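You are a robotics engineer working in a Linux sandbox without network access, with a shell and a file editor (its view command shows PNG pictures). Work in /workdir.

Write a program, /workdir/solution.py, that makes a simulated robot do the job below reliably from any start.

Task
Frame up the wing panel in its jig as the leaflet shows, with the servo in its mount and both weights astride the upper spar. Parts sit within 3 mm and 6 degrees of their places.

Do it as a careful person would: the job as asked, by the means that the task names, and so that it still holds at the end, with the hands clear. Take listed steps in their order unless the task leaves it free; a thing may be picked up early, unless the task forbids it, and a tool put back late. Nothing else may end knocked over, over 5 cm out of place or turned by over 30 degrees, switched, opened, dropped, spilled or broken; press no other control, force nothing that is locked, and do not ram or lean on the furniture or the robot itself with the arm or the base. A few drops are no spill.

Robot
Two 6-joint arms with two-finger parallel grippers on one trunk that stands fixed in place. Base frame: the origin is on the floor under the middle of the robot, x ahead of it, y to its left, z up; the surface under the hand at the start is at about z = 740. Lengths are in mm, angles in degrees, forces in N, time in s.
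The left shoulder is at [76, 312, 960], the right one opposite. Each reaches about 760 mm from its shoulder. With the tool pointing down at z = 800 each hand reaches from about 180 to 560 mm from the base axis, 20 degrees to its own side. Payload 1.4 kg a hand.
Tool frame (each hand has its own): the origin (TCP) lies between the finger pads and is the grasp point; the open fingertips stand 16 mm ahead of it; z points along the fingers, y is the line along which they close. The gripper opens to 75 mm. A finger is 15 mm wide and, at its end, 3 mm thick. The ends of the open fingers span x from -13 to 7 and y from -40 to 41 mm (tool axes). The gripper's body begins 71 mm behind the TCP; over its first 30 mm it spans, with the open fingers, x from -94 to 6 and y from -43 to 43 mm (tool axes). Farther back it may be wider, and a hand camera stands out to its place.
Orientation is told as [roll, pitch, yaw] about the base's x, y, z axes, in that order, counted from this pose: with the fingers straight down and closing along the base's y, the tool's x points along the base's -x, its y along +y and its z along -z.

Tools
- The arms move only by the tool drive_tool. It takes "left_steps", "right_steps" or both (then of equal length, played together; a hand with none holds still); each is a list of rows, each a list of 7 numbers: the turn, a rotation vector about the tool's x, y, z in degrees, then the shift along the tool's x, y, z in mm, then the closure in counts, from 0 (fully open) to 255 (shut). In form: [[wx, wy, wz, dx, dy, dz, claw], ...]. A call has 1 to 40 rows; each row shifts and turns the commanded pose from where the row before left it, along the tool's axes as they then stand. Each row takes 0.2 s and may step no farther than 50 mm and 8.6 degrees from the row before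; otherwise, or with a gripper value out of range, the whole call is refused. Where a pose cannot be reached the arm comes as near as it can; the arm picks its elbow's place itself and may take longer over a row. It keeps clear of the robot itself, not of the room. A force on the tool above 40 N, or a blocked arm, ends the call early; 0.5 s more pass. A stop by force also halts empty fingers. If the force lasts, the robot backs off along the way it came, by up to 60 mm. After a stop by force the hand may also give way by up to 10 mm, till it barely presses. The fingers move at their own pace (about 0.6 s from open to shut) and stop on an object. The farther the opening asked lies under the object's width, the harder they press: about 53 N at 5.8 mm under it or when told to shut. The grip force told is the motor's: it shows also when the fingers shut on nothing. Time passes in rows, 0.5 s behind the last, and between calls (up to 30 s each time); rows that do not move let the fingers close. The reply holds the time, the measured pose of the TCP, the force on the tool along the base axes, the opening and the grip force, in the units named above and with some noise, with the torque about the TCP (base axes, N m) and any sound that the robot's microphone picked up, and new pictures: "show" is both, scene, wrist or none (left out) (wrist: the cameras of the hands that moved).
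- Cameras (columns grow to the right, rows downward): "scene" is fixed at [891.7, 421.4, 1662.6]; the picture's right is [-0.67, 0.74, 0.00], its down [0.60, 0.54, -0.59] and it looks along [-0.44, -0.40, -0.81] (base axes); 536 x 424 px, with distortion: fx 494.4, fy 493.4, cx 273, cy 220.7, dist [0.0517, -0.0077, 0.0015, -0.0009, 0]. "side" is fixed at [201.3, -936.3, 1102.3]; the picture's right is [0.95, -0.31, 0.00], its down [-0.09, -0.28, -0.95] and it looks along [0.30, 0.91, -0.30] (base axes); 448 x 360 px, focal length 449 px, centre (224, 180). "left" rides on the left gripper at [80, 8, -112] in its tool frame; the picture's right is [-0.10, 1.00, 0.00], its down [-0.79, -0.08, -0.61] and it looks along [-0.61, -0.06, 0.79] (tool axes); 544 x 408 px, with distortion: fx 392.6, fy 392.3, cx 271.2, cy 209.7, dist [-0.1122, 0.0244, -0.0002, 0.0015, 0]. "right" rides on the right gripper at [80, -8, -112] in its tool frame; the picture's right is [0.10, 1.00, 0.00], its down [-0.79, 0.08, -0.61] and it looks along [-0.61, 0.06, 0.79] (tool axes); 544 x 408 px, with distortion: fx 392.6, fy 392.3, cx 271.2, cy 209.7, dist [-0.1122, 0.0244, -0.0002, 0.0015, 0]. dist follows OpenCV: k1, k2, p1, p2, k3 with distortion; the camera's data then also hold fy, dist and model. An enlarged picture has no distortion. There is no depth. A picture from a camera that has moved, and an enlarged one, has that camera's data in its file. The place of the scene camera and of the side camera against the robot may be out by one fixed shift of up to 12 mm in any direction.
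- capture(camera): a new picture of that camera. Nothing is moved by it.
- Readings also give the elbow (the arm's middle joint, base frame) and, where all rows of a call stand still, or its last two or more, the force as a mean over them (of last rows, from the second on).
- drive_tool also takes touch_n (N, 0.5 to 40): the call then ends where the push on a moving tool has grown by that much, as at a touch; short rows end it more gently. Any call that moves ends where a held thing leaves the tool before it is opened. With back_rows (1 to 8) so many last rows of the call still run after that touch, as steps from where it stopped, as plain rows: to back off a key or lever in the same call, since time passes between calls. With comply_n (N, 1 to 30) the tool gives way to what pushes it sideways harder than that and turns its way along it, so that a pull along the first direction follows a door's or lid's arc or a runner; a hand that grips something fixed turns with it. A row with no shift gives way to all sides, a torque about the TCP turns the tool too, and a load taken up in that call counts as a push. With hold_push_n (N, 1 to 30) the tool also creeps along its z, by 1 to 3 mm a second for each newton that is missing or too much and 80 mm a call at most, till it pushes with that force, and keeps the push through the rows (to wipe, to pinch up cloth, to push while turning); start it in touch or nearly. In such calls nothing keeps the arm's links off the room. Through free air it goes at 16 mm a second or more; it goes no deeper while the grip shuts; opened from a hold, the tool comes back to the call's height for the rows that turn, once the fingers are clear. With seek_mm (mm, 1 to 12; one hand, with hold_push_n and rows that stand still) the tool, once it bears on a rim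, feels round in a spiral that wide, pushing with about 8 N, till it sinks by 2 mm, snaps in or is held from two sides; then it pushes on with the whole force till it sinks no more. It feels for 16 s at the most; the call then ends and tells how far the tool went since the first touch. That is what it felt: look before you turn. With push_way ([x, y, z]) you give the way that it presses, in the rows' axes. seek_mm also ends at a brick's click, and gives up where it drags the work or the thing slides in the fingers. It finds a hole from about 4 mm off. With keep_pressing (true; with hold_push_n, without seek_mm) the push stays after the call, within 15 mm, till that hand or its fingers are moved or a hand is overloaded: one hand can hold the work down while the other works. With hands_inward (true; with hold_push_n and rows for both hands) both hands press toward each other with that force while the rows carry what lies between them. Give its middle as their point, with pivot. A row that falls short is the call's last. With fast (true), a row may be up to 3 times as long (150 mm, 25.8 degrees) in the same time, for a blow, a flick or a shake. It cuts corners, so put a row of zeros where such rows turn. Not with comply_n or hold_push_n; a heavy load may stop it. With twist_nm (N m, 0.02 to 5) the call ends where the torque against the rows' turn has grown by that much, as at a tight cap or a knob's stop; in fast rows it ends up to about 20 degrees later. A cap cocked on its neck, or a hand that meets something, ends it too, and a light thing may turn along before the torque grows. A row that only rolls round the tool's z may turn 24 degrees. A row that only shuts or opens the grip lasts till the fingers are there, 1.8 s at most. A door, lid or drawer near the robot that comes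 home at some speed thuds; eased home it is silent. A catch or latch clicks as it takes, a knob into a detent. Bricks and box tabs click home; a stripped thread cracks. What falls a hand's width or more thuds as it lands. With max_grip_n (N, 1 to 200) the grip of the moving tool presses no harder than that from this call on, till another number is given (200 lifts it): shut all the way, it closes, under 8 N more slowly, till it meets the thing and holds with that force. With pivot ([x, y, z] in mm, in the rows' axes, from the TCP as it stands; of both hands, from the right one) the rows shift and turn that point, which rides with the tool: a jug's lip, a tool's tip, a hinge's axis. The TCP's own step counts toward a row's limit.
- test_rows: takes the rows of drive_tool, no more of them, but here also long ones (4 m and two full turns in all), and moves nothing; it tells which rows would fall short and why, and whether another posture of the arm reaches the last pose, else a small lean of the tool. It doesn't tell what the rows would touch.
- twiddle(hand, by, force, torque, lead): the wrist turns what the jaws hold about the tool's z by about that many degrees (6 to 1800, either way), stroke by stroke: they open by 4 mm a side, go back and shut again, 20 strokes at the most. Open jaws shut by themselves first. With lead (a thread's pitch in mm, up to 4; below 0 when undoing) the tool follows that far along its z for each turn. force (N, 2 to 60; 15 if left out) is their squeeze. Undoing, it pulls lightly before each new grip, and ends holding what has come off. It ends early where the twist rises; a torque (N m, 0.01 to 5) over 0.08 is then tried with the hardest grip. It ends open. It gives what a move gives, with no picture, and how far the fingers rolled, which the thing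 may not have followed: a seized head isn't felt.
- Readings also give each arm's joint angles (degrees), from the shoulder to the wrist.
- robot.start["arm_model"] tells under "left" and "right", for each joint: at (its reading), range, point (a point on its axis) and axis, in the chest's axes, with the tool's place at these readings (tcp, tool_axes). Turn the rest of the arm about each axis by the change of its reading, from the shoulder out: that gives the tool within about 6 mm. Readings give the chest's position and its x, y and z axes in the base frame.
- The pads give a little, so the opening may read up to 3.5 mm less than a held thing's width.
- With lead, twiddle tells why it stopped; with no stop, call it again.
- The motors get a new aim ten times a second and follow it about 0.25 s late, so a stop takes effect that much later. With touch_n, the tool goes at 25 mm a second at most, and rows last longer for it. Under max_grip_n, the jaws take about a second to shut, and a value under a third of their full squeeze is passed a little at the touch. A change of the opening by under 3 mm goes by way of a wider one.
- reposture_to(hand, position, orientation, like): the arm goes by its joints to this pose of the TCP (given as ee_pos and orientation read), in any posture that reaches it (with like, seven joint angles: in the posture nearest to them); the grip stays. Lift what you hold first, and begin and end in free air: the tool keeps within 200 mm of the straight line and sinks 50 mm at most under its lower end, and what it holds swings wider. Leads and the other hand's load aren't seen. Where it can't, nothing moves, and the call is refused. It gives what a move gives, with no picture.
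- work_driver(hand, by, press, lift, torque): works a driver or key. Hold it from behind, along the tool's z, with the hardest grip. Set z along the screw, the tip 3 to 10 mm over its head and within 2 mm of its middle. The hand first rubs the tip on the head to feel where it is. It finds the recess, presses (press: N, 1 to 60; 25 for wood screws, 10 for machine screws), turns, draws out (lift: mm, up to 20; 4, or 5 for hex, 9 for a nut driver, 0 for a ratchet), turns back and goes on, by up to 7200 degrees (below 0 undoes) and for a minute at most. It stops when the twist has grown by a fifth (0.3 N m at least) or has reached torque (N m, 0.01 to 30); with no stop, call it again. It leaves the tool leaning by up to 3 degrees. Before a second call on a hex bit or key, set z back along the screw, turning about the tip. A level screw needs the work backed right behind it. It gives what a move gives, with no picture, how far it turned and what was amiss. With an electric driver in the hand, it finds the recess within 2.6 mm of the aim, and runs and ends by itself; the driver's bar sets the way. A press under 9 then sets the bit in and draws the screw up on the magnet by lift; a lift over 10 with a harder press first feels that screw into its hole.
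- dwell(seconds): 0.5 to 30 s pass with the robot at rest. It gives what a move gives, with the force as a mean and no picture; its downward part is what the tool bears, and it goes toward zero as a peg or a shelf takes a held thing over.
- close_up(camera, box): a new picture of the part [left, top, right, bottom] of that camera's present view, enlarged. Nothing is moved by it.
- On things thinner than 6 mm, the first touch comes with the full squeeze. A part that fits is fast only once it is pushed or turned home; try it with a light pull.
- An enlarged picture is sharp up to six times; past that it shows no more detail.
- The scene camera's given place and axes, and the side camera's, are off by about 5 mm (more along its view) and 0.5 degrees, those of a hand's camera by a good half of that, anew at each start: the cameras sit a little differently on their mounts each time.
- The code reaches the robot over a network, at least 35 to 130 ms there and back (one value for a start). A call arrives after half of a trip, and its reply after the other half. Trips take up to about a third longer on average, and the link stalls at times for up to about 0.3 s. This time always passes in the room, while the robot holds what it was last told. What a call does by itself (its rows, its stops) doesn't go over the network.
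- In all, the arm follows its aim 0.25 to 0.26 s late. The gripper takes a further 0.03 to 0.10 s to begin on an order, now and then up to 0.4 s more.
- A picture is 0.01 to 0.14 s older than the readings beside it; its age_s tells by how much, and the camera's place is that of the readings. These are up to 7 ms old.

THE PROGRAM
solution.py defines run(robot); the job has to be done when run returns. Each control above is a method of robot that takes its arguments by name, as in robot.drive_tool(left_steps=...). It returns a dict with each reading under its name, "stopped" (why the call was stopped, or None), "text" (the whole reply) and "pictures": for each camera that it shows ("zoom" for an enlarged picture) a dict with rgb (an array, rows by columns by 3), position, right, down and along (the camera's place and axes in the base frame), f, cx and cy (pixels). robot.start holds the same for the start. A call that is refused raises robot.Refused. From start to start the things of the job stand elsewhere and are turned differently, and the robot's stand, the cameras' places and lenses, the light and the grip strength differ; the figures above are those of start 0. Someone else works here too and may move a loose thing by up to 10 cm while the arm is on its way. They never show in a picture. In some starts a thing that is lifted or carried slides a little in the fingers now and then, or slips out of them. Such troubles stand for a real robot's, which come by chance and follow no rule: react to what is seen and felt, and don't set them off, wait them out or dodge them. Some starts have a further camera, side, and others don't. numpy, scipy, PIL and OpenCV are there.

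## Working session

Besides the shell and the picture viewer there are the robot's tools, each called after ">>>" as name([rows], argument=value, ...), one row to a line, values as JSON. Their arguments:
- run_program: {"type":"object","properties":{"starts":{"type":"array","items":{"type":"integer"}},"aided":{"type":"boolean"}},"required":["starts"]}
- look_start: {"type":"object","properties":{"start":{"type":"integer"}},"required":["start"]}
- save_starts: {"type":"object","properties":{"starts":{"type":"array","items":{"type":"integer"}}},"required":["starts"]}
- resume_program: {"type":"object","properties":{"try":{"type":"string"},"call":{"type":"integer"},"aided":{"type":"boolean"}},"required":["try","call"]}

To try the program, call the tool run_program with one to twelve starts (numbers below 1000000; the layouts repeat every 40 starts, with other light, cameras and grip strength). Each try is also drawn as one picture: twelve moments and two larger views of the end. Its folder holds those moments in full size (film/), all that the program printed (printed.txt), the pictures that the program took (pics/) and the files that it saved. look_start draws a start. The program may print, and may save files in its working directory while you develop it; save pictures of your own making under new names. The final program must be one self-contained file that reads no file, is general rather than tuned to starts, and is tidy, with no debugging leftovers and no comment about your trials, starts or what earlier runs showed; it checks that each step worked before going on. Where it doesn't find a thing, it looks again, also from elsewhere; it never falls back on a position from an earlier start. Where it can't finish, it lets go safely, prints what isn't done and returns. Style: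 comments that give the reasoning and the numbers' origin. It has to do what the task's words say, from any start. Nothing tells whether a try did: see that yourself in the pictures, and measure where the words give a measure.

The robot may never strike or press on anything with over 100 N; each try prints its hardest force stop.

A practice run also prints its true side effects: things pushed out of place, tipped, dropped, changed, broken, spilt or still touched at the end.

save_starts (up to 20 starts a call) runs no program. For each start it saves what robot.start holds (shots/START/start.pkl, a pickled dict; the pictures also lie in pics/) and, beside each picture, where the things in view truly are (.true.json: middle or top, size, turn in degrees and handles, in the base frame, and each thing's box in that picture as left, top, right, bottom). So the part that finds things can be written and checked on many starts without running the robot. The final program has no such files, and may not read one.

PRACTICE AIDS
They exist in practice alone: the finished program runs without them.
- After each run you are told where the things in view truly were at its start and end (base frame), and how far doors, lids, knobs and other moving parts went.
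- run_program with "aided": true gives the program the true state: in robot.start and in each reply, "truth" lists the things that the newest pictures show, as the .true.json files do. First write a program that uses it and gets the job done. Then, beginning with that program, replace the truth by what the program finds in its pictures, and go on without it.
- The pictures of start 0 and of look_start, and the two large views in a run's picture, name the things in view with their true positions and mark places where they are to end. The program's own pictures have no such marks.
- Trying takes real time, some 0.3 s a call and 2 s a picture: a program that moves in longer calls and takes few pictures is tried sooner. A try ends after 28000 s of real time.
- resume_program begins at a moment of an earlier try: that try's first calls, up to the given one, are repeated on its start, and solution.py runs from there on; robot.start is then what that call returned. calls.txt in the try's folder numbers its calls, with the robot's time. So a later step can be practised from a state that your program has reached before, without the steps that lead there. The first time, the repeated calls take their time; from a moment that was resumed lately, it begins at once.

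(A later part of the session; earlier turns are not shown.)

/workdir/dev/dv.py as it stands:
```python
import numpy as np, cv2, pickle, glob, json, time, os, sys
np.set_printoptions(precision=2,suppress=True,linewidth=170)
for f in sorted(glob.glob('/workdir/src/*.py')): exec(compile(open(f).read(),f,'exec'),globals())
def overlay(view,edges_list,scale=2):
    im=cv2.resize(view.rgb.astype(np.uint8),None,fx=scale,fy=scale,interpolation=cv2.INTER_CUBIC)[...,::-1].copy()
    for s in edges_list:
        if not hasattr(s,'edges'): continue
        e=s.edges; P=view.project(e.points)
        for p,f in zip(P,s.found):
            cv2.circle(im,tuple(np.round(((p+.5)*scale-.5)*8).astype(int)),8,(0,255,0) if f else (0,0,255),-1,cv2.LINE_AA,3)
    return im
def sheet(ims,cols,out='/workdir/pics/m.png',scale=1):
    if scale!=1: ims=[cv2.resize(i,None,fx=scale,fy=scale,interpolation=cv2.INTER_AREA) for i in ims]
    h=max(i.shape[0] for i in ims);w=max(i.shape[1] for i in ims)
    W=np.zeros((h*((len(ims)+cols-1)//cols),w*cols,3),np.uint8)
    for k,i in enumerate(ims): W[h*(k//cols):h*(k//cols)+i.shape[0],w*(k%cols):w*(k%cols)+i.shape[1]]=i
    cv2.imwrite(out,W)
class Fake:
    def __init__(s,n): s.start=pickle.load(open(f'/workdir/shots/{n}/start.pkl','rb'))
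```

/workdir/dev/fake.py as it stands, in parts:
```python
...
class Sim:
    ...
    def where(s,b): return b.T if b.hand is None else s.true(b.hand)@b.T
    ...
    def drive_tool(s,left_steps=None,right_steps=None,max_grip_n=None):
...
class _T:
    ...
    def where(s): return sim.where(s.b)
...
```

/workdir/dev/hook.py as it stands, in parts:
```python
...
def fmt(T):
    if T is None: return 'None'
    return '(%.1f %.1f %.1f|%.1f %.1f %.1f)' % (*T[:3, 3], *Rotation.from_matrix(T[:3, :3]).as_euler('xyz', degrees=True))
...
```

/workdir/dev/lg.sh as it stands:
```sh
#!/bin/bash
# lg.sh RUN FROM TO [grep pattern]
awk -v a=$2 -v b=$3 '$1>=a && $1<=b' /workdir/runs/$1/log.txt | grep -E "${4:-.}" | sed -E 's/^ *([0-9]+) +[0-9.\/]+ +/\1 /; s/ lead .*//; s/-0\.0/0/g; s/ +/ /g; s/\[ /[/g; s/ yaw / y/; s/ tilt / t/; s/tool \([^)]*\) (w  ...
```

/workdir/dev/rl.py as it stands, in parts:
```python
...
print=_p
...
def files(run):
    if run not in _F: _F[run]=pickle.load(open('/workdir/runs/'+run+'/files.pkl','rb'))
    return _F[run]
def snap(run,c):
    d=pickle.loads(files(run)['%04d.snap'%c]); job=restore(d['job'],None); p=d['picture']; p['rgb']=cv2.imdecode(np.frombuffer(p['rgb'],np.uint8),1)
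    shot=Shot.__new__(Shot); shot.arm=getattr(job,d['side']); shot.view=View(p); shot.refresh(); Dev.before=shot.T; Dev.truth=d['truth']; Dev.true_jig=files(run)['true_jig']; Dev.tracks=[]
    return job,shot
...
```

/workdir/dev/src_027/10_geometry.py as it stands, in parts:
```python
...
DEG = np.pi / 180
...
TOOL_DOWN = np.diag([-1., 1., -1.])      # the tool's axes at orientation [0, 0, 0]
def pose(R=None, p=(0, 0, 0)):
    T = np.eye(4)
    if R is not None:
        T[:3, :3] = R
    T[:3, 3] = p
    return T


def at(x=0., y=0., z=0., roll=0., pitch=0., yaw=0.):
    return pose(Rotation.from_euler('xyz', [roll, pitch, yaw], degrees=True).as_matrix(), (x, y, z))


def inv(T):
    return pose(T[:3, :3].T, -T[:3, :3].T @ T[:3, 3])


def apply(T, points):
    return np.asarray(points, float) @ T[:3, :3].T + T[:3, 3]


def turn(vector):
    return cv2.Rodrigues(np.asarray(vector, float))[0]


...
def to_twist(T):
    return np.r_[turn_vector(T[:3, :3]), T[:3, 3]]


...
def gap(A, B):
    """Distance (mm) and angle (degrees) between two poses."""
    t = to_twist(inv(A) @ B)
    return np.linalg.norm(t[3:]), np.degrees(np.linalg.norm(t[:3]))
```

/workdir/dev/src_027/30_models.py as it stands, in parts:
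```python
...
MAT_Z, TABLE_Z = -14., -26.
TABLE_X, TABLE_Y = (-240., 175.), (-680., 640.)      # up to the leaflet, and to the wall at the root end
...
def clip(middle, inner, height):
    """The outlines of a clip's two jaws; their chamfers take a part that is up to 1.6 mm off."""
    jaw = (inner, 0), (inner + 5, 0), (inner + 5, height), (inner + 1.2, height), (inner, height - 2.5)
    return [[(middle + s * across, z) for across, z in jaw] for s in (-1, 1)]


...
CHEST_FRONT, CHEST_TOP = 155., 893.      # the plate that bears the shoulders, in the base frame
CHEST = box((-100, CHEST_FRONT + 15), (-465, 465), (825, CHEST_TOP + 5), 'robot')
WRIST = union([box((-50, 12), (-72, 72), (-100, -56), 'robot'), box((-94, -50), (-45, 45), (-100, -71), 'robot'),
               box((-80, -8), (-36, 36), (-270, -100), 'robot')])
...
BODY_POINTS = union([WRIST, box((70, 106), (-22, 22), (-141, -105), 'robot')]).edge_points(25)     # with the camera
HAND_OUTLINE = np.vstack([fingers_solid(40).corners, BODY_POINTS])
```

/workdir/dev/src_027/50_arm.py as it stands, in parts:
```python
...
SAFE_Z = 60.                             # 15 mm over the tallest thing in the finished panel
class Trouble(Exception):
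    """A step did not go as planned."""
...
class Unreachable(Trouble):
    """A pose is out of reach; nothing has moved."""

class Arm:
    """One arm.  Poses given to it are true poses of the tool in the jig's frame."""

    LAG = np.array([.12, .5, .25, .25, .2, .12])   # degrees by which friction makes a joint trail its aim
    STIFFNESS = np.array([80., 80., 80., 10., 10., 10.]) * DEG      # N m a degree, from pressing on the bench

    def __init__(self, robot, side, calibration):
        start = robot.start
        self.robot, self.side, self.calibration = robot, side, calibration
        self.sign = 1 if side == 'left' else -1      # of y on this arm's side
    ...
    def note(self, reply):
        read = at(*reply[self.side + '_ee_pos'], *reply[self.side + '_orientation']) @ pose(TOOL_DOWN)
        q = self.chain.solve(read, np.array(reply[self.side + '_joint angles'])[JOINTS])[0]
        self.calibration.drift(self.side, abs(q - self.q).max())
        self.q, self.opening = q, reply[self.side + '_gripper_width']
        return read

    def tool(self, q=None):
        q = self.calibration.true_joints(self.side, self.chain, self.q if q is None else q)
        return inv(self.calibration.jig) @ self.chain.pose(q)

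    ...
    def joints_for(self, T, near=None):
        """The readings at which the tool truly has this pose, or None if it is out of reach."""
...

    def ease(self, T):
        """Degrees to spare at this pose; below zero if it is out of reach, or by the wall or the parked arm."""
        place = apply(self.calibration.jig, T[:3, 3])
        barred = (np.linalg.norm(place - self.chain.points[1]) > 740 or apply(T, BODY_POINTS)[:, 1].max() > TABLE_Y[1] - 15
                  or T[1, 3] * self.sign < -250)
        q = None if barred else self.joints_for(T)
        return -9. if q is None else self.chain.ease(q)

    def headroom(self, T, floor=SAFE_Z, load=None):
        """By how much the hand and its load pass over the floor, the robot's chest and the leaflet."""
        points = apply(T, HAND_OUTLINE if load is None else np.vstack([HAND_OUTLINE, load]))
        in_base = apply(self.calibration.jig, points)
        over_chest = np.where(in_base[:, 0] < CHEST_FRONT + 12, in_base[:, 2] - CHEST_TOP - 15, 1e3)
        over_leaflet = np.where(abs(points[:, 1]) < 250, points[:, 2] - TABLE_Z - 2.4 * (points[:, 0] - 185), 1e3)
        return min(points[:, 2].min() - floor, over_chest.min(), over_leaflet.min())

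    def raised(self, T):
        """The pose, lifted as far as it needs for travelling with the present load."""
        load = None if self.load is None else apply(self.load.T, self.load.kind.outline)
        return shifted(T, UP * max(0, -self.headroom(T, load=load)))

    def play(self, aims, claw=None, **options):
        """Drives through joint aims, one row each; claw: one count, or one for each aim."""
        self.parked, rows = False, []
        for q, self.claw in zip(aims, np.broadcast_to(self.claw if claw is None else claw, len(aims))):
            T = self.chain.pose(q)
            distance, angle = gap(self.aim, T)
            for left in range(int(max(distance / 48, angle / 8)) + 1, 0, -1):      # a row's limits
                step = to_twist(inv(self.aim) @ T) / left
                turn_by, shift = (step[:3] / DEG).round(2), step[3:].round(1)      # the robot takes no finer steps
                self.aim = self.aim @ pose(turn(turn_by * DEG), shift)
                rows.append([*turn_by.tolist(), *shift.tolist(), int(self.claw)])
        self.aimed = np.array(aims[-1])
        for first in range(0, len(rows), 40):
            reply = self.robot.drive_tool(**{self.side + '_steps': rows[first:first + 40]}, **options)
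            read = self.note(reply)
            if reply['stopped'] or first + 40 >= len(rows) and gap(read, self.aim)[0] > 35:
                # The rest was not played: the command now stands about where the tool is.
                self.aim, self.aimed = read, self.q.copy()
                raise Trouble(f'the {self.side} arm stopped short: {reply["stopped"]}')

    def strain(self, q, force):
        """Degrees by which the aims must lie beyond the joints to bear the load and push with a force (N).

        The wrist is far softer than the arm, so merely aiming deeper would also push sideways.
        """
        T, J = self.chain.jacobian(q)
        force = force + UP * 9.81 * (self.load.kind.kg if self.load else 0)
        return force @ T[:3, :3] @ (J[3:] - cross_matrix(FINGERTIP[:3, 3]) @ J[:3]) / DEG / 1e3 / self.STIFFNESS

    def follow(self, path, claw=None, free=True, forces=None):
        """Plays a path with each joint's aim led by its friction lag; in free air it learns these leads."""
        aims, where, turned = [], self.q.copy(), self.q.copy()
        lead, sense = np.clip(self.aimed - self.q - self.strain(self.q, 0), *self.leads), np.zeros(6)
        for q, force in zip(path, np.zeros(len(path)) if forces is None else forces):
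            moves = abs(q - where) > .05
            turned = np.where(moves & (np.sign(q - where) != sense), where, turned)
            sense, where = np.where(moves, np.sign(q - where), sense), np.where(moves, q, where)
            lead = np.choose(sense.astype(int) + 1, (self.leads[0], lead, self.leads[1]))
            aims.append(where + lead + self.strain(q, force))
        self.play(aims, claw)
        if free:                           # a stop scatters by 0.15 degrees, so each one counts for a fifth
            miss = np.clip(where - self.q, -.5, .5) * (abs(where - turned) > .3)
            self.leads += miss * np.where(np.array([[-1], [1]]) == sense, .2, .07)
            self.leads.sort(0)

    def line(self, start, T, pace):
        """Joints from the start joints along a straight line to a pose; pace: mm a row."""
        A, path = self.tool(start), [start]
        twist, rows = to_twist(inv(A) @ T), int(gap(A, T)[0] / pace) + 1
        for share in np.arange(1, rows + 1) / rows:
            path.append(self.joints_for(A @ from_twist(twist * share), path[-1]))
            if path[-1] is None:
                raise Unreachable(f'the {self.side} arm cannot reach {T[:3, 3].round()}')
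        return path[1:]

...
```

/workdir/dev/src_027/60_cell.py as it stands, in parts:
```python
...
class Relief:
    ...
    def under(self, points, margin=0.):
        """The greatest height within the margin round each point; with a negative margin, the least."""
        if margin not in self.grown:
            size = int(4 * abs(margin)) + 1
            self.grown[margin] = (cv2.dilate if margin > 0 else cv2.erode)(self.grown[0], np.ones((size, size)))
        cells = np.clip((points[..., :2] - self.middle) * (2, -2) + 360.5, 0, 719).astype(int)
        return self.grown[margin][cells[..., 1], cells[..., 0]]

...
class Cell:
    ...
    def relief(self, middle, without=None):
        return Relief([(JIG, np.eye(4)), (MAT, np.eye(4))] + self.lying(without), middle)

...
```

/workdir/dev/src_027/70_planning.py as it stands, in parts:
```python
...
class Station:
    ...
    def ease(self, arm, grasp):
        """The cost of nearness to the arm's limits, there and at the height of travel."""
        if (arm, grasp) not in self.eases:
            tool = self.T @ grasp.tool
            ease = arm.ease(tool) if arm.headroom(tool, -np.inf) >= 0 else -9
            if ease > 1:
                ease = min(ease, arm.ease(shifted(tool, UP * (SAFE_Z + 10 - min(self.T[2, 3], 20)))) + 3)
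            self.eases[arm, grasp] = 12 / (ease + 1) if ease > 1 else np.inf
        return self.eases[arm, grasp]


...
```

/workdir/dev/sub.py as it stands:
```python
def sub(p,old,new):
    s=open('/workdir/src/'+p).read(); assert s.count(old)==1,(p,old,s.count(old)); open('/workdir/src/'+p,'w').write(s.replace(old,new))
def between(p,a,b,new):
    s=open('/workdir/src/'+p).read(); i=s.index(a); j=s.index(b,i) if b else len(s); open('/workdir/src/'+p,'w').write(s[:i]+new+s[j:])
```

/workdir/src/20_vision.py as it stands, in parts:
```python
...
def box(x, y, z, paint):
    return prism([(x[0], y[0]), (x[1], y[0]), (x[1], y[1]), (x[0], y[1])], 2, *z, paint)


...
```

```bash
cd /workdir; dev/lg.sh 027_start81 553 572 | cut -c1-170; echo; dev/lg.sh 027_start95 86 95| cut -c1-170; echo; dev/lg.sh 027_start80 165 169| cut -c1-170;  echo; dev/lg.sh 027_start93 429 433| cut -c1-170
```

```text
553 look r 0.86 262 [-0. -0. -0.]
553 locate r weight T 0.95 78 [74|74] (-25.0 93.9 17.8|0.6 -0.2 -1.3) 
553 STEP 18 weight by the tip pics 254
553 PLAN weight right tip [0. 1.9 12.7] from (-220.7 47.9 5.0|29.4 36.1 -52.6) to (-25.0 -140.2 43.9|0.0 40.0 -90.0) cost 3.5 final T open 52 52
553 PICK
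554 play l 24 tool (-149.7 399.1 172.3|0 -40.2 -43.1) w 75.1 F [0.8 0.1 0.7] 
555 look l 0.89 612 [1.6 0.1 1.8]
557 play r 65 tool (-221.9 47.0 48.5|29.1 36.0 -53.2) w 51.9 F [-0.2 -0.3 2.2] 
558 look r 0.95 157 [-1.1 -1.7 -1.2]
558 locate r weight T 1.00 34 [34|33] (-213.8 57.3 -18.5|1.0 -23.8 17.4) 
559 play r 18 tool (-222.2 47.2 13.3|30.7 37.4 -53.2) w 51.3 F [-3.3 -6.9 23.6] 
560 look r 0.93 138 [-0.9 -1.5 -1. ]
560 locate r weight T 1.00 61 [61|58] (-214.4 58.3 -18.3|3.9 -23.2 17.6) 
561 play r 4 tool (-221.0 43.7 18.9|30.1 41.8 -53.6) w 51.5 F [-5.5 -14.3 34.3] 
562 look r 0.96 152 [-0.2 -0.8 0. ]
562 locate r weight T 0.99 70 [69|69] (-213.6 56.5 -18.8|-0.3 -23.3 17.7) 
563 play r 7 tool (-220.3 47.9 10.3|30.0 36.0 -53.4) w 51.7 F [-2.3 -4.6 15.3] 
564 look r 0.94 145 [-0.3 -0.4 -0.3]
564 locate r weight T 1.00 71 [71|58] (-214.2 57.7 -18.1|2.7 -23.9 17.4) 
565 play r 4 tool (-219.3 45.3 17.2|31.8 39.6 -52.6) w 51.7 F [-3.7 -8.8 27.2] 
566 look r 0.96 153 [0.1 -0.7 0.1]
566 locate r weight T 0.98 60 [59|45] (-214.2 56.4 -19.2|-0.6 -22.0 17.9) 
567 play r 6 tool (-220.4 48.0 8.7|28.6 35.7 -54.1) w 51.6 F [-2.4 -5.1 16.2] 
568 play r 3 tool (-220.0 48.2 8.5|28.9 35.4 -53.8) w 35.8 F [-1.8 -0.1 1.6] 
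568 PUT
569 play r 36 w 35.8 F [1.1 -0.4 -0.5] held (-24.6 -130.8 38.4|-0.3 -0.4 0.8)
570 look r 0.87 293 [0. 0.7 -0.4]
570 load own T 0.98 47 (-24.7 -129.9 38.2|-0.2 0.3 0.5) slid [0.3 1. -0.2] 
571 look l 0.86 151 [-0.2 0. -0.1]
571 load side T 0.91 68 [61|64] (-24.7 -131.2 37.8|-4.9 0.3 0.4) slid [-4.7 -0.5 0.4] 
571 LINE_UP
572 play r 6 w 35.8 F [0.9 0.2 -1. ] held (-25.8 -133.2 28.2|-0.2 0.0 0.5)

86 look l 0.92 713 [0.3 -0.4 0.5]
88 play r 45 tool (-4.5 227.8 42.8|0.1 -45.5 -0.4) w 20.1 F [0. -0.3 0.9] 
89 look r 0.78 637 [0.8 -2.3 -2.8]
89 locate r orange rib T 0.74 53 (35.0 228.9 -14.1|0.3 -0.3 -0.3) TRUE [35. 229. 0.] y-90.0 t0 off [0.1 0.2 0.3]
90 play r 13 tool (-8.2 229.2 7.3|0.1 -44.9 -0.2) w 20.1 F [-1.5 -1.7 -0.7] 
91 look r 0.77 463 [0.2 -1.3 -0.5]
91 locate r orange rib T 0.50 29 (35.8 228.9 -14.0|-0.2 -0.1 0) TRUE [35. 229. 0.] y-90.0 t0 off [-0.8 0. 0.2]
92 play r 8 tool (-3.5 230.6 12.9|0.2 -45.2 -0.4) w 20.1 F [1.3 -0.1 0.5] 
93 look r 0.86 588 [-0.9 1.1 -0.7]
93 locate r orange rib T 0.45 28 (35.3 229.2 -14.2|0.8 -0.1 0.0) TRUE [35. 229. 0.] y-90.0 t0 off [-0.3 -0. 0.4]
94 play r 6 tool (-5.8 229.2 11.0|1.4 -45.1 -0.9) w 20.1 F [-1.6 -1. 0.5] 
95 look r 0.85 575 [-0.6 0.5 -0.4]
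95 locate r orange rib T 0.45 29 (35.8 229.1 -14.1|0.4 0 0.0) TRUE [35. 229. 0.] y-90.0 t0 off [-0.7 0. 0.3]

165 look l 0.79 374 [-0.3 -0.3 -0.1]
165 load own T 0.95 21 (-0.8 -113.9 0.0|0.2 0.3 0.1) slid [-0.1 -0.1 -0.1] TRUE [0. -114. 14.] y-90.0 t0 off [0.8 -0.1 0.2]
166 look r 0.92 648 [0. -0.1 -0.1]
166 load side T 0.96 92 [88|88] (-0.4 -113.9 0.3|0.2 0 0.1) slid [-0.3 -0.3 0.2] TRUE [0. -114. 14.] y-90.0 t0 off [0.4 -0.1 -0.1]
166 is_home -> T
166 LET_GO
167 play l 3 tool (-41.1 -114.0 25.0|0.3 -44.4 -0.1) w 19.6 F [-1.3 -0.2 0.4] 
167 put -> T
168 play l 8 tool (-40.9 -112.6 55.1|0.3 -44.4 -0.1) w 19.6 F [0.4 1. -0.6] 
168 CHECK
169 look r 0.92 706 [0. -0. -0.1]
169 locate r balsa rib T 0.95 134 [127|130] (-0.3 -113.8 0.0|0.2 0 0) TRUE [0. -114. 14.] y-90.0 t0 off [0.3 -0.1 0.2]
169 STEP 7 balsa rib in slot 7 pics 83
169 PLAN balsa rib left tip [-28. 0. 14.] from (-5.4 313.0 10.3|0.0 -45.0 0.0) to (-40.4 -76.0 24.3|0.0 -45.0 0.0) cost 2.3 final T open 20 20
169 PICK

429 look r 0.94 166 [0.6 -1.9 0.6]
429 load own T 0.92 84 (4.0 -19.7 10.0|-0.4 0.5 0.4) slid [-0.5 -0.6 0.5] TRUE [4. -19. 16.] y90.0 t1 off [-0.1 0.6 0.5]
430 look l 0.86 196 [-0.1 -0. -0. ]
430 load side T 0.81 50 [38|34] (4.0 -19.8 10.1|-1.0 0.5 0.4) slid [0.6 0.1 -0. ] TRUE [4. -19. 16.] y90.0 t1 off [-0.1 0.7 0.4]
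430 is_home -> T
430 LET_GO
431 play r 3 tool (5.2 -22.3 28.8|0.1 -9.6 89.8) w 37.6 F [-0.8 0.4 0.4] 
431 put -> T
432 play r 8 tool (5.2 -20.9 52.8|0.4 -9.5 89.9) w 37.6 F [-3.6 -3.6 -1.5] 
432 CHECK
433 look l 0.88 249 [-0. 0. -0.]
433 locate l mount T 0.84 78 [63|61] (4.4 -20.1 10.1|-0.5 0.0 -0.2) TRUE [4. -19. 16.] y90.0 t1 off [-0.4 1. 0.4]
433 STEP 16 servo pics 201
433 PLAN servo right tip [0. 0.4 18.6] from (-146.1 -174.4 20.4|-0.1 15.2 37.8) to (5.0 -21.3 40.1|0.0 15.0 -90.0) cost 5.5 final T open 28 28
433 PICK
```

```bash
cd /workdir; cat dev/ov.py | head -30; python3 dev/ov.py 027_start81 558 560 562 566
```

```text
"""ov.py RUN call [call...]  -> pics/m.png with the overlays (or raw pictures) of these calls"""
import sys, pickle, cv2, numpy as np, glob
d='/workdir/runs/'+sys.argv[1]; F=pickle.load(open(d+'/files.pkl','rb')); ims=[]
for c in sys.argv[2:]:
    raw=c.endswith('r'); c=int(c.rstrip('r'))
    k=[] if raw else [k for k in F if k.startswith('%04d_'%c)]
    if k: ims.append(cv2.imdecode(np.frombuffer(F[k[-1]],np.uint8),1))
    else:
        im=cv2.imdecode(np.frombuffer(pickle.loads(F['%04d.snap'%c])['picture']['rgb'],np.uint8),1)[...,::-1]
        im=cv2.resize(im,None,fx=1.5,fy=1.5,interpolation=cv2.INTER_CUBIC); cv2.putText(im,str(c),(5,22),0,.7,(0,255,255),2); ims.append(im)
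cols=1 if len(ims)==1 else 2 if len(ims)<=4 else 3
if len(ims)>4: ims=[cv2.resize(i,None,fx=2/3,fy=2/3,interpolation=cv2.INTER_AREA) for i in ims]
h=max(i.shape[0] for i in ims);w=max(i.shape[1] for i in ims)
W=np.zeros((h*((len(ims)+cols-1)//cols),w*cols,3),np.uint8)
for k,i in enumerate(ims): W[h*(k//cols):h*(k//cols)+i.shape[0],w*(k%cols):w*(k%cols)+i.shape[1]]=i
cv2.imwrite('/workdir/pics/m.png',W)
```

View /workdir/pics/m.png

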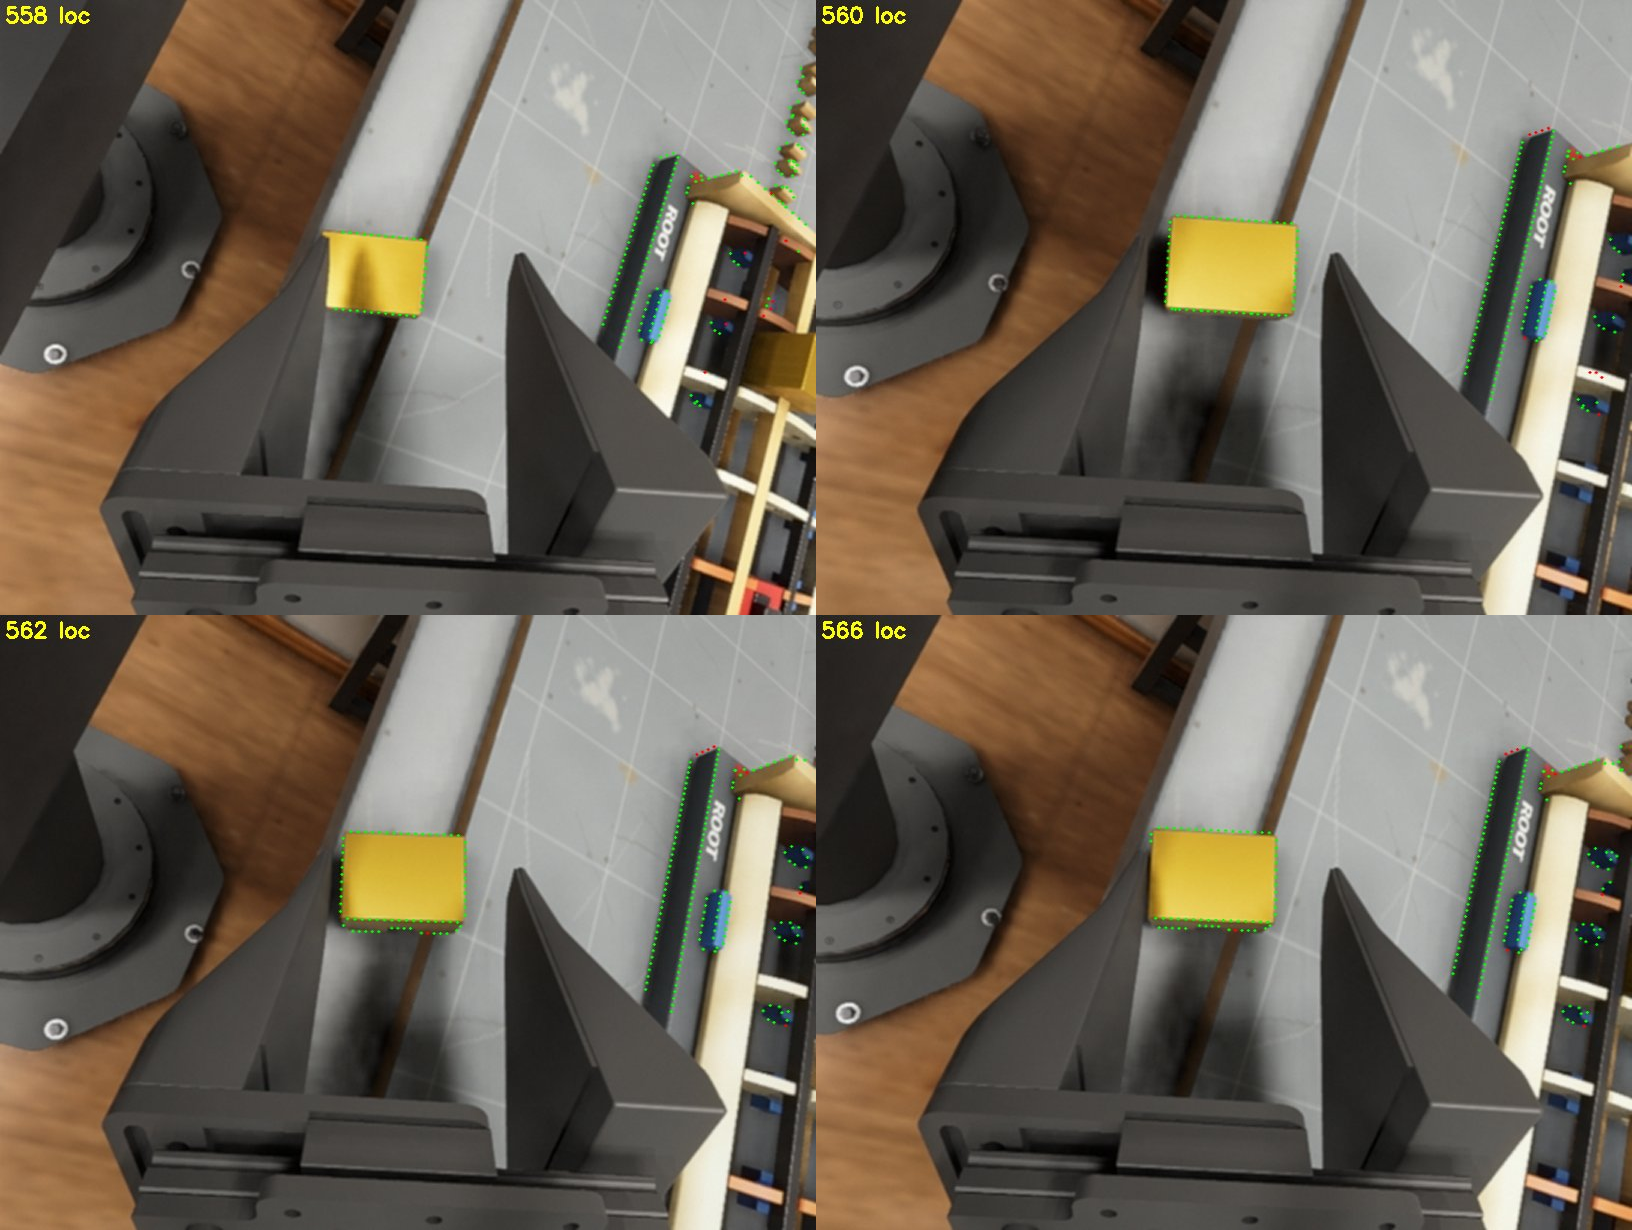

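```bash
cd /workdir; cat > /tmp/a.py <<'E'
exec(open('/workdir/dev/rl.py').read())
F=files('027_start81'); R={c:(n,k,r) for c,n,k,r in F['replies']}
job,shot=snap('027_start81',562); arm=job.right
for c in 557,559,561,563,565,567,568:
    r=R[c][2]; f=np.array(r['right_ft_force']); t=np.array(r['right_torque'])*1e3
    read=at(*r['right_ee_pos'],*r['right_orientation'])@pose(TOOL_DOWN)
    p=np.cross(f,t)/max(f@f,1e-6)
    print(c,f,t,'nearest point on line (tool)',read[:3,:3].T@p,'dir',read[:3,:3].T@f/np.linalg.norm(f), r['right_joint angles'], r['right_elbow'])
T=arm.tool(); print(fmt(T))
P=apply(T,BODY_POINTS); rel=job.relief(T[:3,3]); cl=P[:,2]-rel.under(P,10); i=np.argsort(cl)[:6]; print(np.c_[BODY_POINTS[i],P[i],cl[i]])
print(job.calibration.jig[:3,3], arm.chain.low, arm.chain.high)
E
python3 /tmp/a.py
```

```text
557 [-0.2 -0.3  2.2] [-20.  50.  30.] nearest point on line (tool) [  3.65 -24.77  -3.93] dir [ 0.51  0.21 -0.83] [25.2, 19.8, 0.0, 154.9, -18.4, 54.9, 97.2] [162.1, -253.9, 1206.2]
559 [-3.3 -6.9 23.6] [-2940.   150.  -180.] nearest point on line (tool) [-95.1  -46.41 -53.69] dir [ 0.44  0.13 -0.89] [25.0, 33.6, 0.0, 155.9, -35.5, 53.7, 99.3] [209.1, -227.9, 1177.6]
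561 [ -5.5 -14.3  34.3] [-4520.   230.  -230.] nearest point on line (tool) [-99.89 -45.9  -48.71] dir [ 0.42  0.06 -0.91] [22.6, 34.5, 0.0, 154.7, -33.7, 48.9, 98.9] [215.3, -233.6, 1180.2]
563 [-2.3 -4.6 15.3] [-2020.    60.  -130.] nearest point on line (tool) [-102.21  -48.68  -53.3 ] dir [ 0.41  0.12 -0.9 ] [25.6, 33.2, 0.0, 154.9, -33.7, 55.1, 98.6] [208.6, -228.3, 1178.8]
565 [-3.7 -8.8 27.2] [-3470.   210.  -230.] nearest point on line (tool) [-96.09 -46.97 -55.98] dir [ 0.45  0.14 -0.88] [23.5, 34.3, 0.0, 155.2, -35.8, 51.0, 98.9] [214.0, -232.8, 1176.3]
567 [-2.4 -5.1 16.2] [-1950.    50.  -110.] nearest point on line (tool) [-94.05 -44.6  -45.38] dir [ 0.39  0.1  -0.91] [25.8, 33.0, 0.0, 154.1, -31.5, 55.7, 98.4] [207.0, -225.9, 1181.9]
568 [-1.8 -0.1  1.6] [  0.   0. -50.] nearest point on line (tool) [-11.12  -3.91 -10.09] dir [ 0.68 -0.45 -0.58] [26.0, 33.0, 0.0, 154.1, -31.7, 55.9, 98.2] [207.0, -228.5, 1181.2]
(-220.8 44.1 18.9|149.9 -41.8 126.4)
[[ -94.    -22.5   -71.   -203.64  -71.94   -6.3     7.7 ]
 [ -94.    -45.    -71.   -223.77  -77.44  -14.72   11.28]
 [ -94.    -45.    -71.   -223.77  -77.44  -14.72   11.28]
 [ -94.    -45.    -71.   -223.77  -77.44  -14.72   11.28]
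 [ -94.      0.    -71.   -183.51  -66.43    2.11   16.11]
 [ -94.    -45.    -85.5  -224.66  -88.48   -5.36   20.64]]
[468.19 -90.18 759.9 ] [-148.  -88.    2.  -88.    2. -118.] [173. 118. 175.  88. 178. 118.]
```

```bash
cd /workdir; ls runs/027_start81 runs/027_start81/film; python3 - <<'E'
import cv2,glob,numpy as np
f=sorted(glob.glob('/workdir/runs/027_start81/film/*')); 
im=[cv2.imread(x) for x in (f[0],f[-1])]; print([i.shape for i in im])
h=min(i.shape[0] for i in im); cv2.imwrite('/workdir/pics/m.png',np.hstack([cv2.resize(i,None,fx=800/i.shape[1],fy=800/i.shape[1]) for i in im]))
E
```

```text
runs/027_start81:
calls.txt
files.pkl
film
film.png
log.txt
pics
printed.txt
solution.py

runs/027_start81/film:
00_0s.png
01_34s.png
02_74s.png
03_123s.png
04_188s.png
05_269s.png
06_430s.png
07_605s.png
08_801s.png
09_938s.png
10_1099s.png
11_1275s.png
[(400, 640, 3), (400, 640, 3)]
```

View /workdir/pics/m.png

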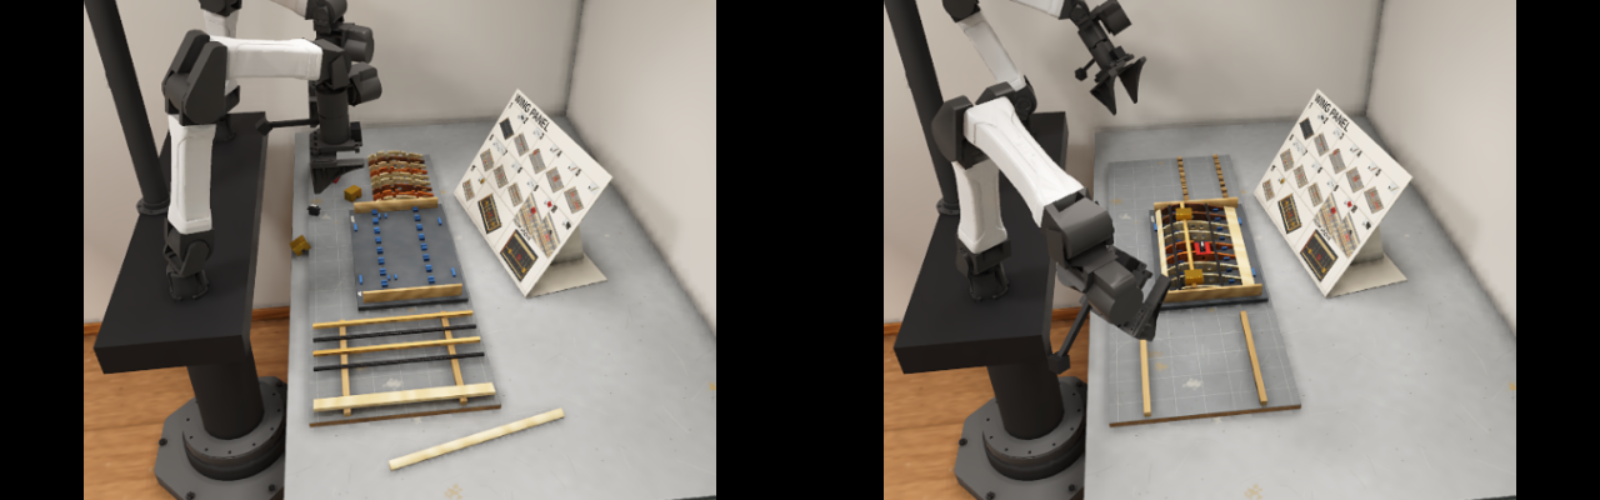

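```bash
cd /workdir; cat dev/probe_chest.py | head -40; grep -l "would fall short" runs/*/printed.txt runs/*/log.txt 2>/dev/null | head; grep -h identify runs/02[5-7]*/log.txt | grep -vE "mount|servo|weight" | sed -E 's/^ *([0-9]+) +[0-9.\/]+ +/\1 /; s/ +/ /g' | grep -v "None" | awk '{print $3,$4,$6,$7,$9,$10,$(NF-2),$(NF-1),$NF}' | head -70
```

```text
def run(robot):
    import pickle
    job = _Job(robot); arm = job.left; out = []
    for y in (0, 190):
        for z in (770, 810, 850):
            for roll, pitch, yaw in [(0,0,0),(0,20,0),(0,40,0),(0,0,-45),(0,30,-45),(0,0,-90),(0,30,-90),(0,-30,-90),(20,0,-90),(-20,0,-90),(0,0,60),(0,30,45),(0,0,-120)]:
                T0 = at(340, y, z, roll, pitch, yaw) @ pose(TOOL_DOWN)
                T1 = shifted(T0, (0, 0, 100))
                rows, now = [], arm.aim
                for T in [T1, T0] + [shifted(T0, (-5 * k, 0, 0)) for k in range(1, 39)]:
                    t = to_twist(inv(now) @ T); rows.append([*(t[:3] / DEG).round(2).tolist(), *t[3:].round(1).tolist(), 0]); now = T
                try: text = robot.test_rows(left_steps=rows)['text']
                except robot.Refused as e: text = 'REFUSED ' + str(e)
                out.append(((y, z, roll, pitch, yaw), text))
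    pickle.dump(out, open('probe.pkl', 'wb')); builtins.print(out[0][1][:600])
runs/005_start2/printed.txt
runs/025_start10/printed.txt
leading edge 0.72 0.66 (73.6 -504.1 5.5 1.7 -0.5]
leading edge 0.14 0.67 (72.5 -505.6 6.6 3.6 -0.7]
leading edge 0.18 0.65 (73.4 -504.8 5.7 2.4 -0.4]
leading edge 0.10 0.62 (71.3 -503.3 7.8 1.1 -0.8]
leading edge 0.27 0.66 (73.9 -504.4 2.1 -1. ]
leading edge 1.01 0.98 (75.5 -505.0 3.5 3.2 -0.6]
leading edge 1.34 0.73 (-41.8 -505.7 0.7 3.5 -1.1]
leading edge 0.97 0.99 (1.4 -537.0 3.6 4.2 -1.3]
leading edge 0.58 0.82 (57.4 -516.5 0.6 1.7 -0.7]
leading edge 1.42 1.00 (57.1 -516.8 0.9 2.1 -0.4]
leading edge 1.38 1.00 (57.6 -515.5 0.5 0.9 -0.7]
leading edge 0.58 0.82 (56.2 -517.4 1.8 2.6 -1.6]
leading edge 1.41 1.00 (57.9 -515.0 0.2 0.3 -0.5]
leading edge 0.58 0.77 (57.7 -515.6 0.3 0.6 -1.2]
leading edge 1.93 0.96 (-11.6 -495.3 7.7 5.2 -4.4]
leading edge True 1 0.97 215 0.4 3.9 -0.4]
leading edge True 2 1.00 227 1. -1.1 -0.3]
trailing edge True 1 0.83 207 -0.8 0. ]
trailing edge False 2 0.64 139 -3.3 -849.8 9.1]
trailing edge False 3 0.61 152 -3.3 -849.8 9.1]
orange rib False 3 0.02 3 31.9 325.2 -7.7]
orange rib False 4 0.03 5 31.9 325.2 -7.7]
orange rib True 4 0.82 75 339.5 7. ]
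orange rib False 4 0.04 3 -8.5 317.2 -14.3]
orange rib False 2 0.75 68 347.7 13. ]
orange rib False 4 0.37 77 347.7 13. ]
orange rib False 4 0.73 61 [-47.4 350. 14.7]
```

```bash
cd /workdir; cat > /tmp/e.py <<'E'
exec(open('/workdir/dev/sub.py').read())
sub('30_models.py',"box((-94, -50), (-45, 45), (-100, -71), 'robot'),","box((-105, -50), (-50, 50), (-100, -62), 'robot'),")
between('50_arm.py','    def ease(self, T):','    def raised(self, T):','''    def ease(self, T):
        """Degrees to spare at this pose, with 2.5 mm from the robot's chest counting as one.

        It is below zero if the pose is out of reach, or by the wall, the leaflet or the parked arm.
        """
        in_base, points = self.calibration.jig @ T, apply(T, BODY_POINTS)
        barred = (np.linalg.norm(in_base[:3, 3] - self.chain.points[1]) > 740 or points[:, 1].max() > TABLE_Y[1] - 15
                  or over_leaflet(points) < 0 or T[1, 3] * self.sign < -250)
        q = None if barred else self.joints_for(T)
        if q is None:
            return -9.
        return min(self.chain.ease(q), chest_gap(in_base) / 2.5, chest_gap(self.chain.pose(q)) / 2.5)

    def headroom(self, T, floor=SAFE_Z, load=None):
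        """By how much the hand and its load pass over the floor, the robot's chest and the leaflet."""
        points = apply(T, HAND_OUTLINE if load is None else np.vstack([HAND_OUTLINE, load]))
        x, _, z = apply(self.calibration.jig, points).T
        over_chest = np.where(x < CHEST_FRONT + 12, z - CHEST_TOP - 15, 1e3)
        return min(points[:, 2].min() - floor, over_chest.min(), over_leaflet(points))

''')
sub('50_arm.py','''class Arm:
''','''def chest_gap(tool):
    """How far a hand with this pose in the base frame stays from the robot's chest."""
    x, _, z = apply(tool, BODY_POINTS).T
    return np.maximum(x - CHEST_FRONT, z - CHEST_TOP).min()


def over_leaflet(points):
    """The least height of points over the leaflet, which leans back on its stand behind the jig."""
    x, y, z = points.T
    return np.where(abs(y) < 250, z - TABLE_Z - 2.4 * (x - 185), 1e3).min()


def row_between(A, B, share=1.):
    """Turn (degrees) and shift for a share of the way between two poses, as finely as the robot takes them."""
    step = to_twist(inv(A) @ B) * share
    return [*(step[:3] / DEG).round(2).tolist(), *step[3:].round(1).tolist()]


class Arm:
''')
between('50_arm.py','    def play(self, aims, claw=None, **options):','    def strain(self','''    def play(self, aims, claw=None, **options):
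        """Drives through joint aims, one row each; claw: one count, or one for each aim."""
        self.parked, rows = False, []
        for q, self.claw in zip(aims, np.broadcast_to(self.claw if claw is None else claw, len(aims))):
            T = self.chain.pose(q)
            distance, angle = gap(self.aim, T)
            for left in range(int(max(distance / 48, angle / 8)) + 1, 0, -1):      # a row's limits
                row = row_between(self.aim, T, 1 / left)
                self.aim = self.aim @ pose(turn(np.array(row[:3]) * DEG), row[3:])
                rows.append(row + [int(self.claw)])
        self.aimed = np.array(aims[-1])
        for first in range(0, len(rows), 40):
            reply = self.robot.drive_tool(**{self.side + '_steps': rows[first:first + 40]}, **options)
            self.note(reply)
            if reply['stopped']:
                self.forget_aim()
                raise Trouble(f'the {self.side} arm stopped short: {reply["stopped"]}')

    def forget_aim(self):
        """What the robot has not played is lost from its command, which then stands about where the tool is."""
        self.aimed = self.q + np.clip(self.aimed - self.q, *self.leads)
        self.aim = self.chain.pose(self.aimed)

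    def try_out(self, aims):
        """Asks the robot whether it would play these aims in full."""
        poses = [self.aim] + [self.chain.pose(q) for q in aims[::-1][::len(aims) // 40 + 1][::-1]]
        rows = [row_between(A, B) + [int(self.claw)] for A, B in zip(poses, poses[1:])]
        if 'would fall short' in self.robot.test_rows(**{self.side + '_steps': rows})['text']:
            raise Unreachable(f'the {self.side} arm would come too near the robot itself')

''')
between('50_arm.py','''        self.play(aims, claw)
        if free:''','    def line(self','''        if free and chest_gap(self.chain.pose(aims[-1])) < 25:
            self.try_out(aims)
        self.play(aims, claw)
        if free and gap(self.chain.pose(where), self.chain.pose(self.q))[0] > 8:      # friction accounts for 5 mm
            if self.force < 7:             # with nothing in the way, the robot has held it back
                self.forget_aim()
            raise Trouble(f'the {self.side} arm was held up')
        if free:                           # a stop scatters by 0.15 degrees, so each one counts for a fifth
            miss = np.clip(where - self.q, -.5, .5) * (abs(where - turned) > .3)
            self.leads += miss * np.where(np.array([[-1], [1]]) == sense, .2, .07)
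            self.leads.sort(0)

''')
sub('50_arm.py','''        self.q, self.opening = q, reply[self.side + '_gripper_width']
''','''        self.q, self.opening = q, reply[self.side + '_gripper_width']
        self.force = np.linalg.norm(reply[self.side + '_ft_force'])
''')
sub('70_planning.py',"ease = arm.ease(tool) if arm.headroom(tool, -np.inf) >= 0 else -9","ease = arm.ease(tool)")
E
python3 /tmp/e.py; grep -h -m2 "would fall short" runs/025_start10/printed.txt | cut -c1-400; python3 - <<'E'
import pickle,glob
for f in glob.glob('/workdir/runs/*/probe.pkl'):
    o=pickle.load(open(f,'rb')); print(f,len(o)); 
    print({t[:160] for _,t in o if 'fall short' not in t})
E
grep -n "test_rows\|def " dev/fake.py | head -40
```

```text
left hand would fall short: row 20, 21, 22, 23, 24, 25, 26, 27, 28, 29, 30, 31, 32, 33, 34, 35, 36, 37, 38, 39, 40 (row 20: the arm would meet the other arm; short by 3.0 mm and 0.0 degrees; no clear posture reaches the last pose from here)
/workdir/runs/025_start10/probe.pkl 78
set()
11:    def __init__(s,kind,T):
15:    def __init__(s,jig,bodies):
19:    def true(s,a,q=None): return inv(s.jig)@a.chain.pose(s.cal.true_joints(a.side,a.chain,a.q if q is None else q))
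20:    def where(s,b): return b.T if b.hand is None else s.true(b.hand)@b.T
21:    def relief(s,p,without):
26:    def settle(s,b):
34:    def warn(s,what):
36:    def drive_tool(s,left_steps=None,right_steps=None,max_grip_n=None):
86:    def drop(s,b):
90:    def close_up(s,camera,box):
113:    def install(self,kind,place):
119:def pick(self,thing,move):
127:    def __init__(s,b): s.kind=b.kind; s.b=b
128:    def where(s): return sim.where(s.b)
```

```bash
cd /workdir; grep -v "would fall short" runs/005_start2/printed.txt | cut -c1-200 | head -8; grep -h "would fall short" runs/005_start2/printed.txt | cut -c1-250 | head -3; sed -n 30,90p dev/fake.py
```

```text
skip [446. -56. 844.] -45 -10 left hand would fall short: row 1 (row 1: the arm can't take that pose from this posture; short by 4.0 mm and 6.0 degrees; no clear posture reaches the last pose from here; it does with the tool turne
skip [480. -47. 844.] -90 -10 left hand would fall short: row 1 (row 1: the arm can't take that pose from this posture; short by 15.0 mm and 25.0 degrees; no clear posture reaches the last pose from here; it does with the tool tur
            for w in p.ways(k):
                if k is b.kind and gap(w.T,b.T)[0]<5 and gap(w.T,b.T)[1]<5: b.T=w.T.copy(); return
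        m=apply(b.T,b.kind.middle); R=b.T[:3,:3]; i=np.argmax(abs(R[2])); v=R[:,i]*np.sign(R[2,i]); c=np.cross(v,UP); R=turn(c/max(np.linalg.norm(c),1e-9)*np.arccos(min(v[2],1)))@R
        b.T=pose(R,m)@at(*-b.kind.middle); b.T=shifted(b.T,-UP*r.clearance(apply(b.T,b.pts)))
    def warn(s,what):
        if (what,Dev.calls) not in s.warned: s.warned.add((what,Dev.calls)); log('TEXT SIM',what)
    def drive_tool(s,left_steps=None,right_steps=None,max_grip_n=None):
        stopped=None
        for side,rows in ('left',left_steps),('right',right_steps):
            a=s.arms[side]
            for n,row in enumerate(rows or []):
                assert np.linalg.norm(row[:3])<=8.6 and np.linalg.norm(row[3:6])<=50 and len(rows)<=40 and 0<=row[6]<=255
                a.aim=a.aim@pose(turn(np.array(row[:3])*DEG),row[3:6]); a.cmd,miss=a.chain.solve(a.aim,a.cmd); s.t+=.2
                if miss>3: s.warn('out of reach')
                kg=a.load.kind.kg if a.load else 0; load,a.load=a.load,None
                a.free=np.clip(a.free,a.cmd-a.LAG,a.cmd+a.LAG); q=a.free-a.strain(a.free,UP*9.81*kg); a.load=load; T=s.true(a,q)
                if T[2,3]<90:
                    r=s.relief(T[:3,3],a.load); near=min(s.bodies,key=lambda b:np.linalg.norm(b.T[:3,3]-T[:3,3]))
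                    if a.load:
                        want=[w for _,k,p in STEPS if k is a.load.kind for w in p.ways(k)]+[a.move.place] if a.move else []
                        deep=-r.clearance(apply(T@a.load.T,a.load.pts))
                        snug=[w for w in want if w.snug and np.linalg.norm((w.T-s.true(a)@a.load.T)[:2,3])<7 and gap(w.T,T@a.load.T)[1]<22]
                        if deep>0:
                            before=s.true(a); T2=shifted(before,-UP*max(0,r.clearance(apply(before@a.load.T,a.load.pts))))
                            if snug: T2=shifted(snug[0].T,UP*max(0,(T@a.load.T-snug[0].T)[2,3]))@inv(a.load.T)
                            if T[2,3]<before[2,3]+.5 or snug:
                                q=a.chain.solve(s.jig@T2,q)[0]; q=q+q-s.cal.true_joints(side,a.chain,q); q=a.chain.solve(a.chain.pose(q)@inv(s.true(a,q))@T2,q)[0]; T=s.true(a,q)
                            else: s.warn('load scrapes')
                    fp=FINGER_POINTS+np.sign(FINGER_POINTS)*(0,a.opening/2+.3,0)
                    te=[b for b in s.bodies if b.kind is TRAILING_EDGE and not b.hand and 50<b.T[0,3]<80]
                    if te and not a.load and a.opening>60 and T[2,3]<35 and apply(T,FINGERTIP[:3,3])[0]>65: te[0].T=at(88.5,0,0)
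                    elif r.clearance(apply(T,fp))<-1.5 and not (te and a.opening>60): s.warn('fingers hit')
                B=apply(s.jig@T,BODY_POINTS)
                if ((B[:,0]<CHEST_FRONT)&(B[:,2]<CHEST_TOP)).any(): s.warn('chest hit')
                other=s.arms['left' if side=='right' else 'right']
                if np.linalg.norm(apply(T,HAND_OUTLINE[::4])[:,None]-apply(s.true(other),HAND_OUTLINE[::4]),axis=2).min()<25: s.warn('hands meet')
                a.q=q; want=np.interp(row[6],(0,80,160,215,255),(75,51.1,28,12.3,0))
                if a.load and want>a.opening+1:
                    b=a.load; b.T=s.where(b); b.hand=a.load=None; s.settle(b)
                if not a.load and want<a.opening-1:
                    for b in s.bodies:
                        if b.hand: continue
                        P=apply(inv(T)@b.T,b.kind.solid.edge_points(1.) if isinstance(b.kind,Block) else np.vstack([b.pts,apply(at(z=-6),b.pts[b.pts[:,2]>12])])) if np.linalg.norm(b.T[:3,3]-T[:3,3])<200 else np.zeros((0,3))
                        P=P[(P[:,0]<8)&(P[:,0]>-11-np.maximum(16-P[:,2],0)*.6)&(P[:,2]<16)&(P[:,2]>-20)&(abs(P[:,1])<a.opening/2+1)]
                        if len(P)>3 and np.ptp(P[:,1])>want:
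                            G=inv(T)@b.T; i=np.argmax(abs(G[1,:3])); v=G[:3,i]*np.sign(G[1,i]); C=pose(turn(np.cross(v,[0,1,0]))); c=P.mean(0); C=at(*c)@C@at(*-c); P=apply(C,P)
                            b.T=at(y=-(P[:,1].min()+P[:,1].max())/2)@C@G; b.hand=a; a.load=b; a.opening=np.ptp(P[:,1])-.4; s.events['since']=0; break
                if not a.load: a.opening=want
                elif T[2,3]>70 and s.drop(a.load):
                    b=a.load; b.T=s.where(b); b.hand=a.load=None; a.opening=0.
                    if isinstance(b.kind,Rib) or o.get('tumble'): b.T=b.T@at(*b.kind.middle)@(at(roll=90) if isinstance(b.kind,Rib) else at(pitch=90))@at(*-b.kind.middle)
                    s.settle(b); log('TEXT SIM dropped at',fmt(b.T)); stopped='stopped in row %d (%s hand): the held thing left the tool'%(n+1,side); a.aim=a.chain.pose(a.q); a.cmd=a.q.copy(); a.free=a.q.copy(); break
        s.t+=.6; r=dict(t=s.t,stopped=stopped,text='',pictures={})
        for side,a in s.arms.items():
            T=a.chain.pose(a.q); r.update({side+'_ee_pos':T[:3,3].tolist(),side+'_orientation':Rotation.from_matrix(T[:3,:3]@TOOL_DOWN).as_euler('xyz',degrees=True).tolist(),side+'_joint angles':np.insert(a.q,2,0).tolist(),side+'_gripper_width':a.opening,side+'_ft_force':[0,0,0],side+'_grip_force':25.*bool(a.load)})
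        return r
    def drop(s,b):
        if 'drop' in o and b.kind.name.startswith(o['drop'].split(':')[0]) and not s.events.get('dropped'):
            s.events['since']+=1
            if s.events['since']>int(o['drop'].split(':')[1]): s.events['dropped']=True; return True
    def close_up(s,camera,box):
```

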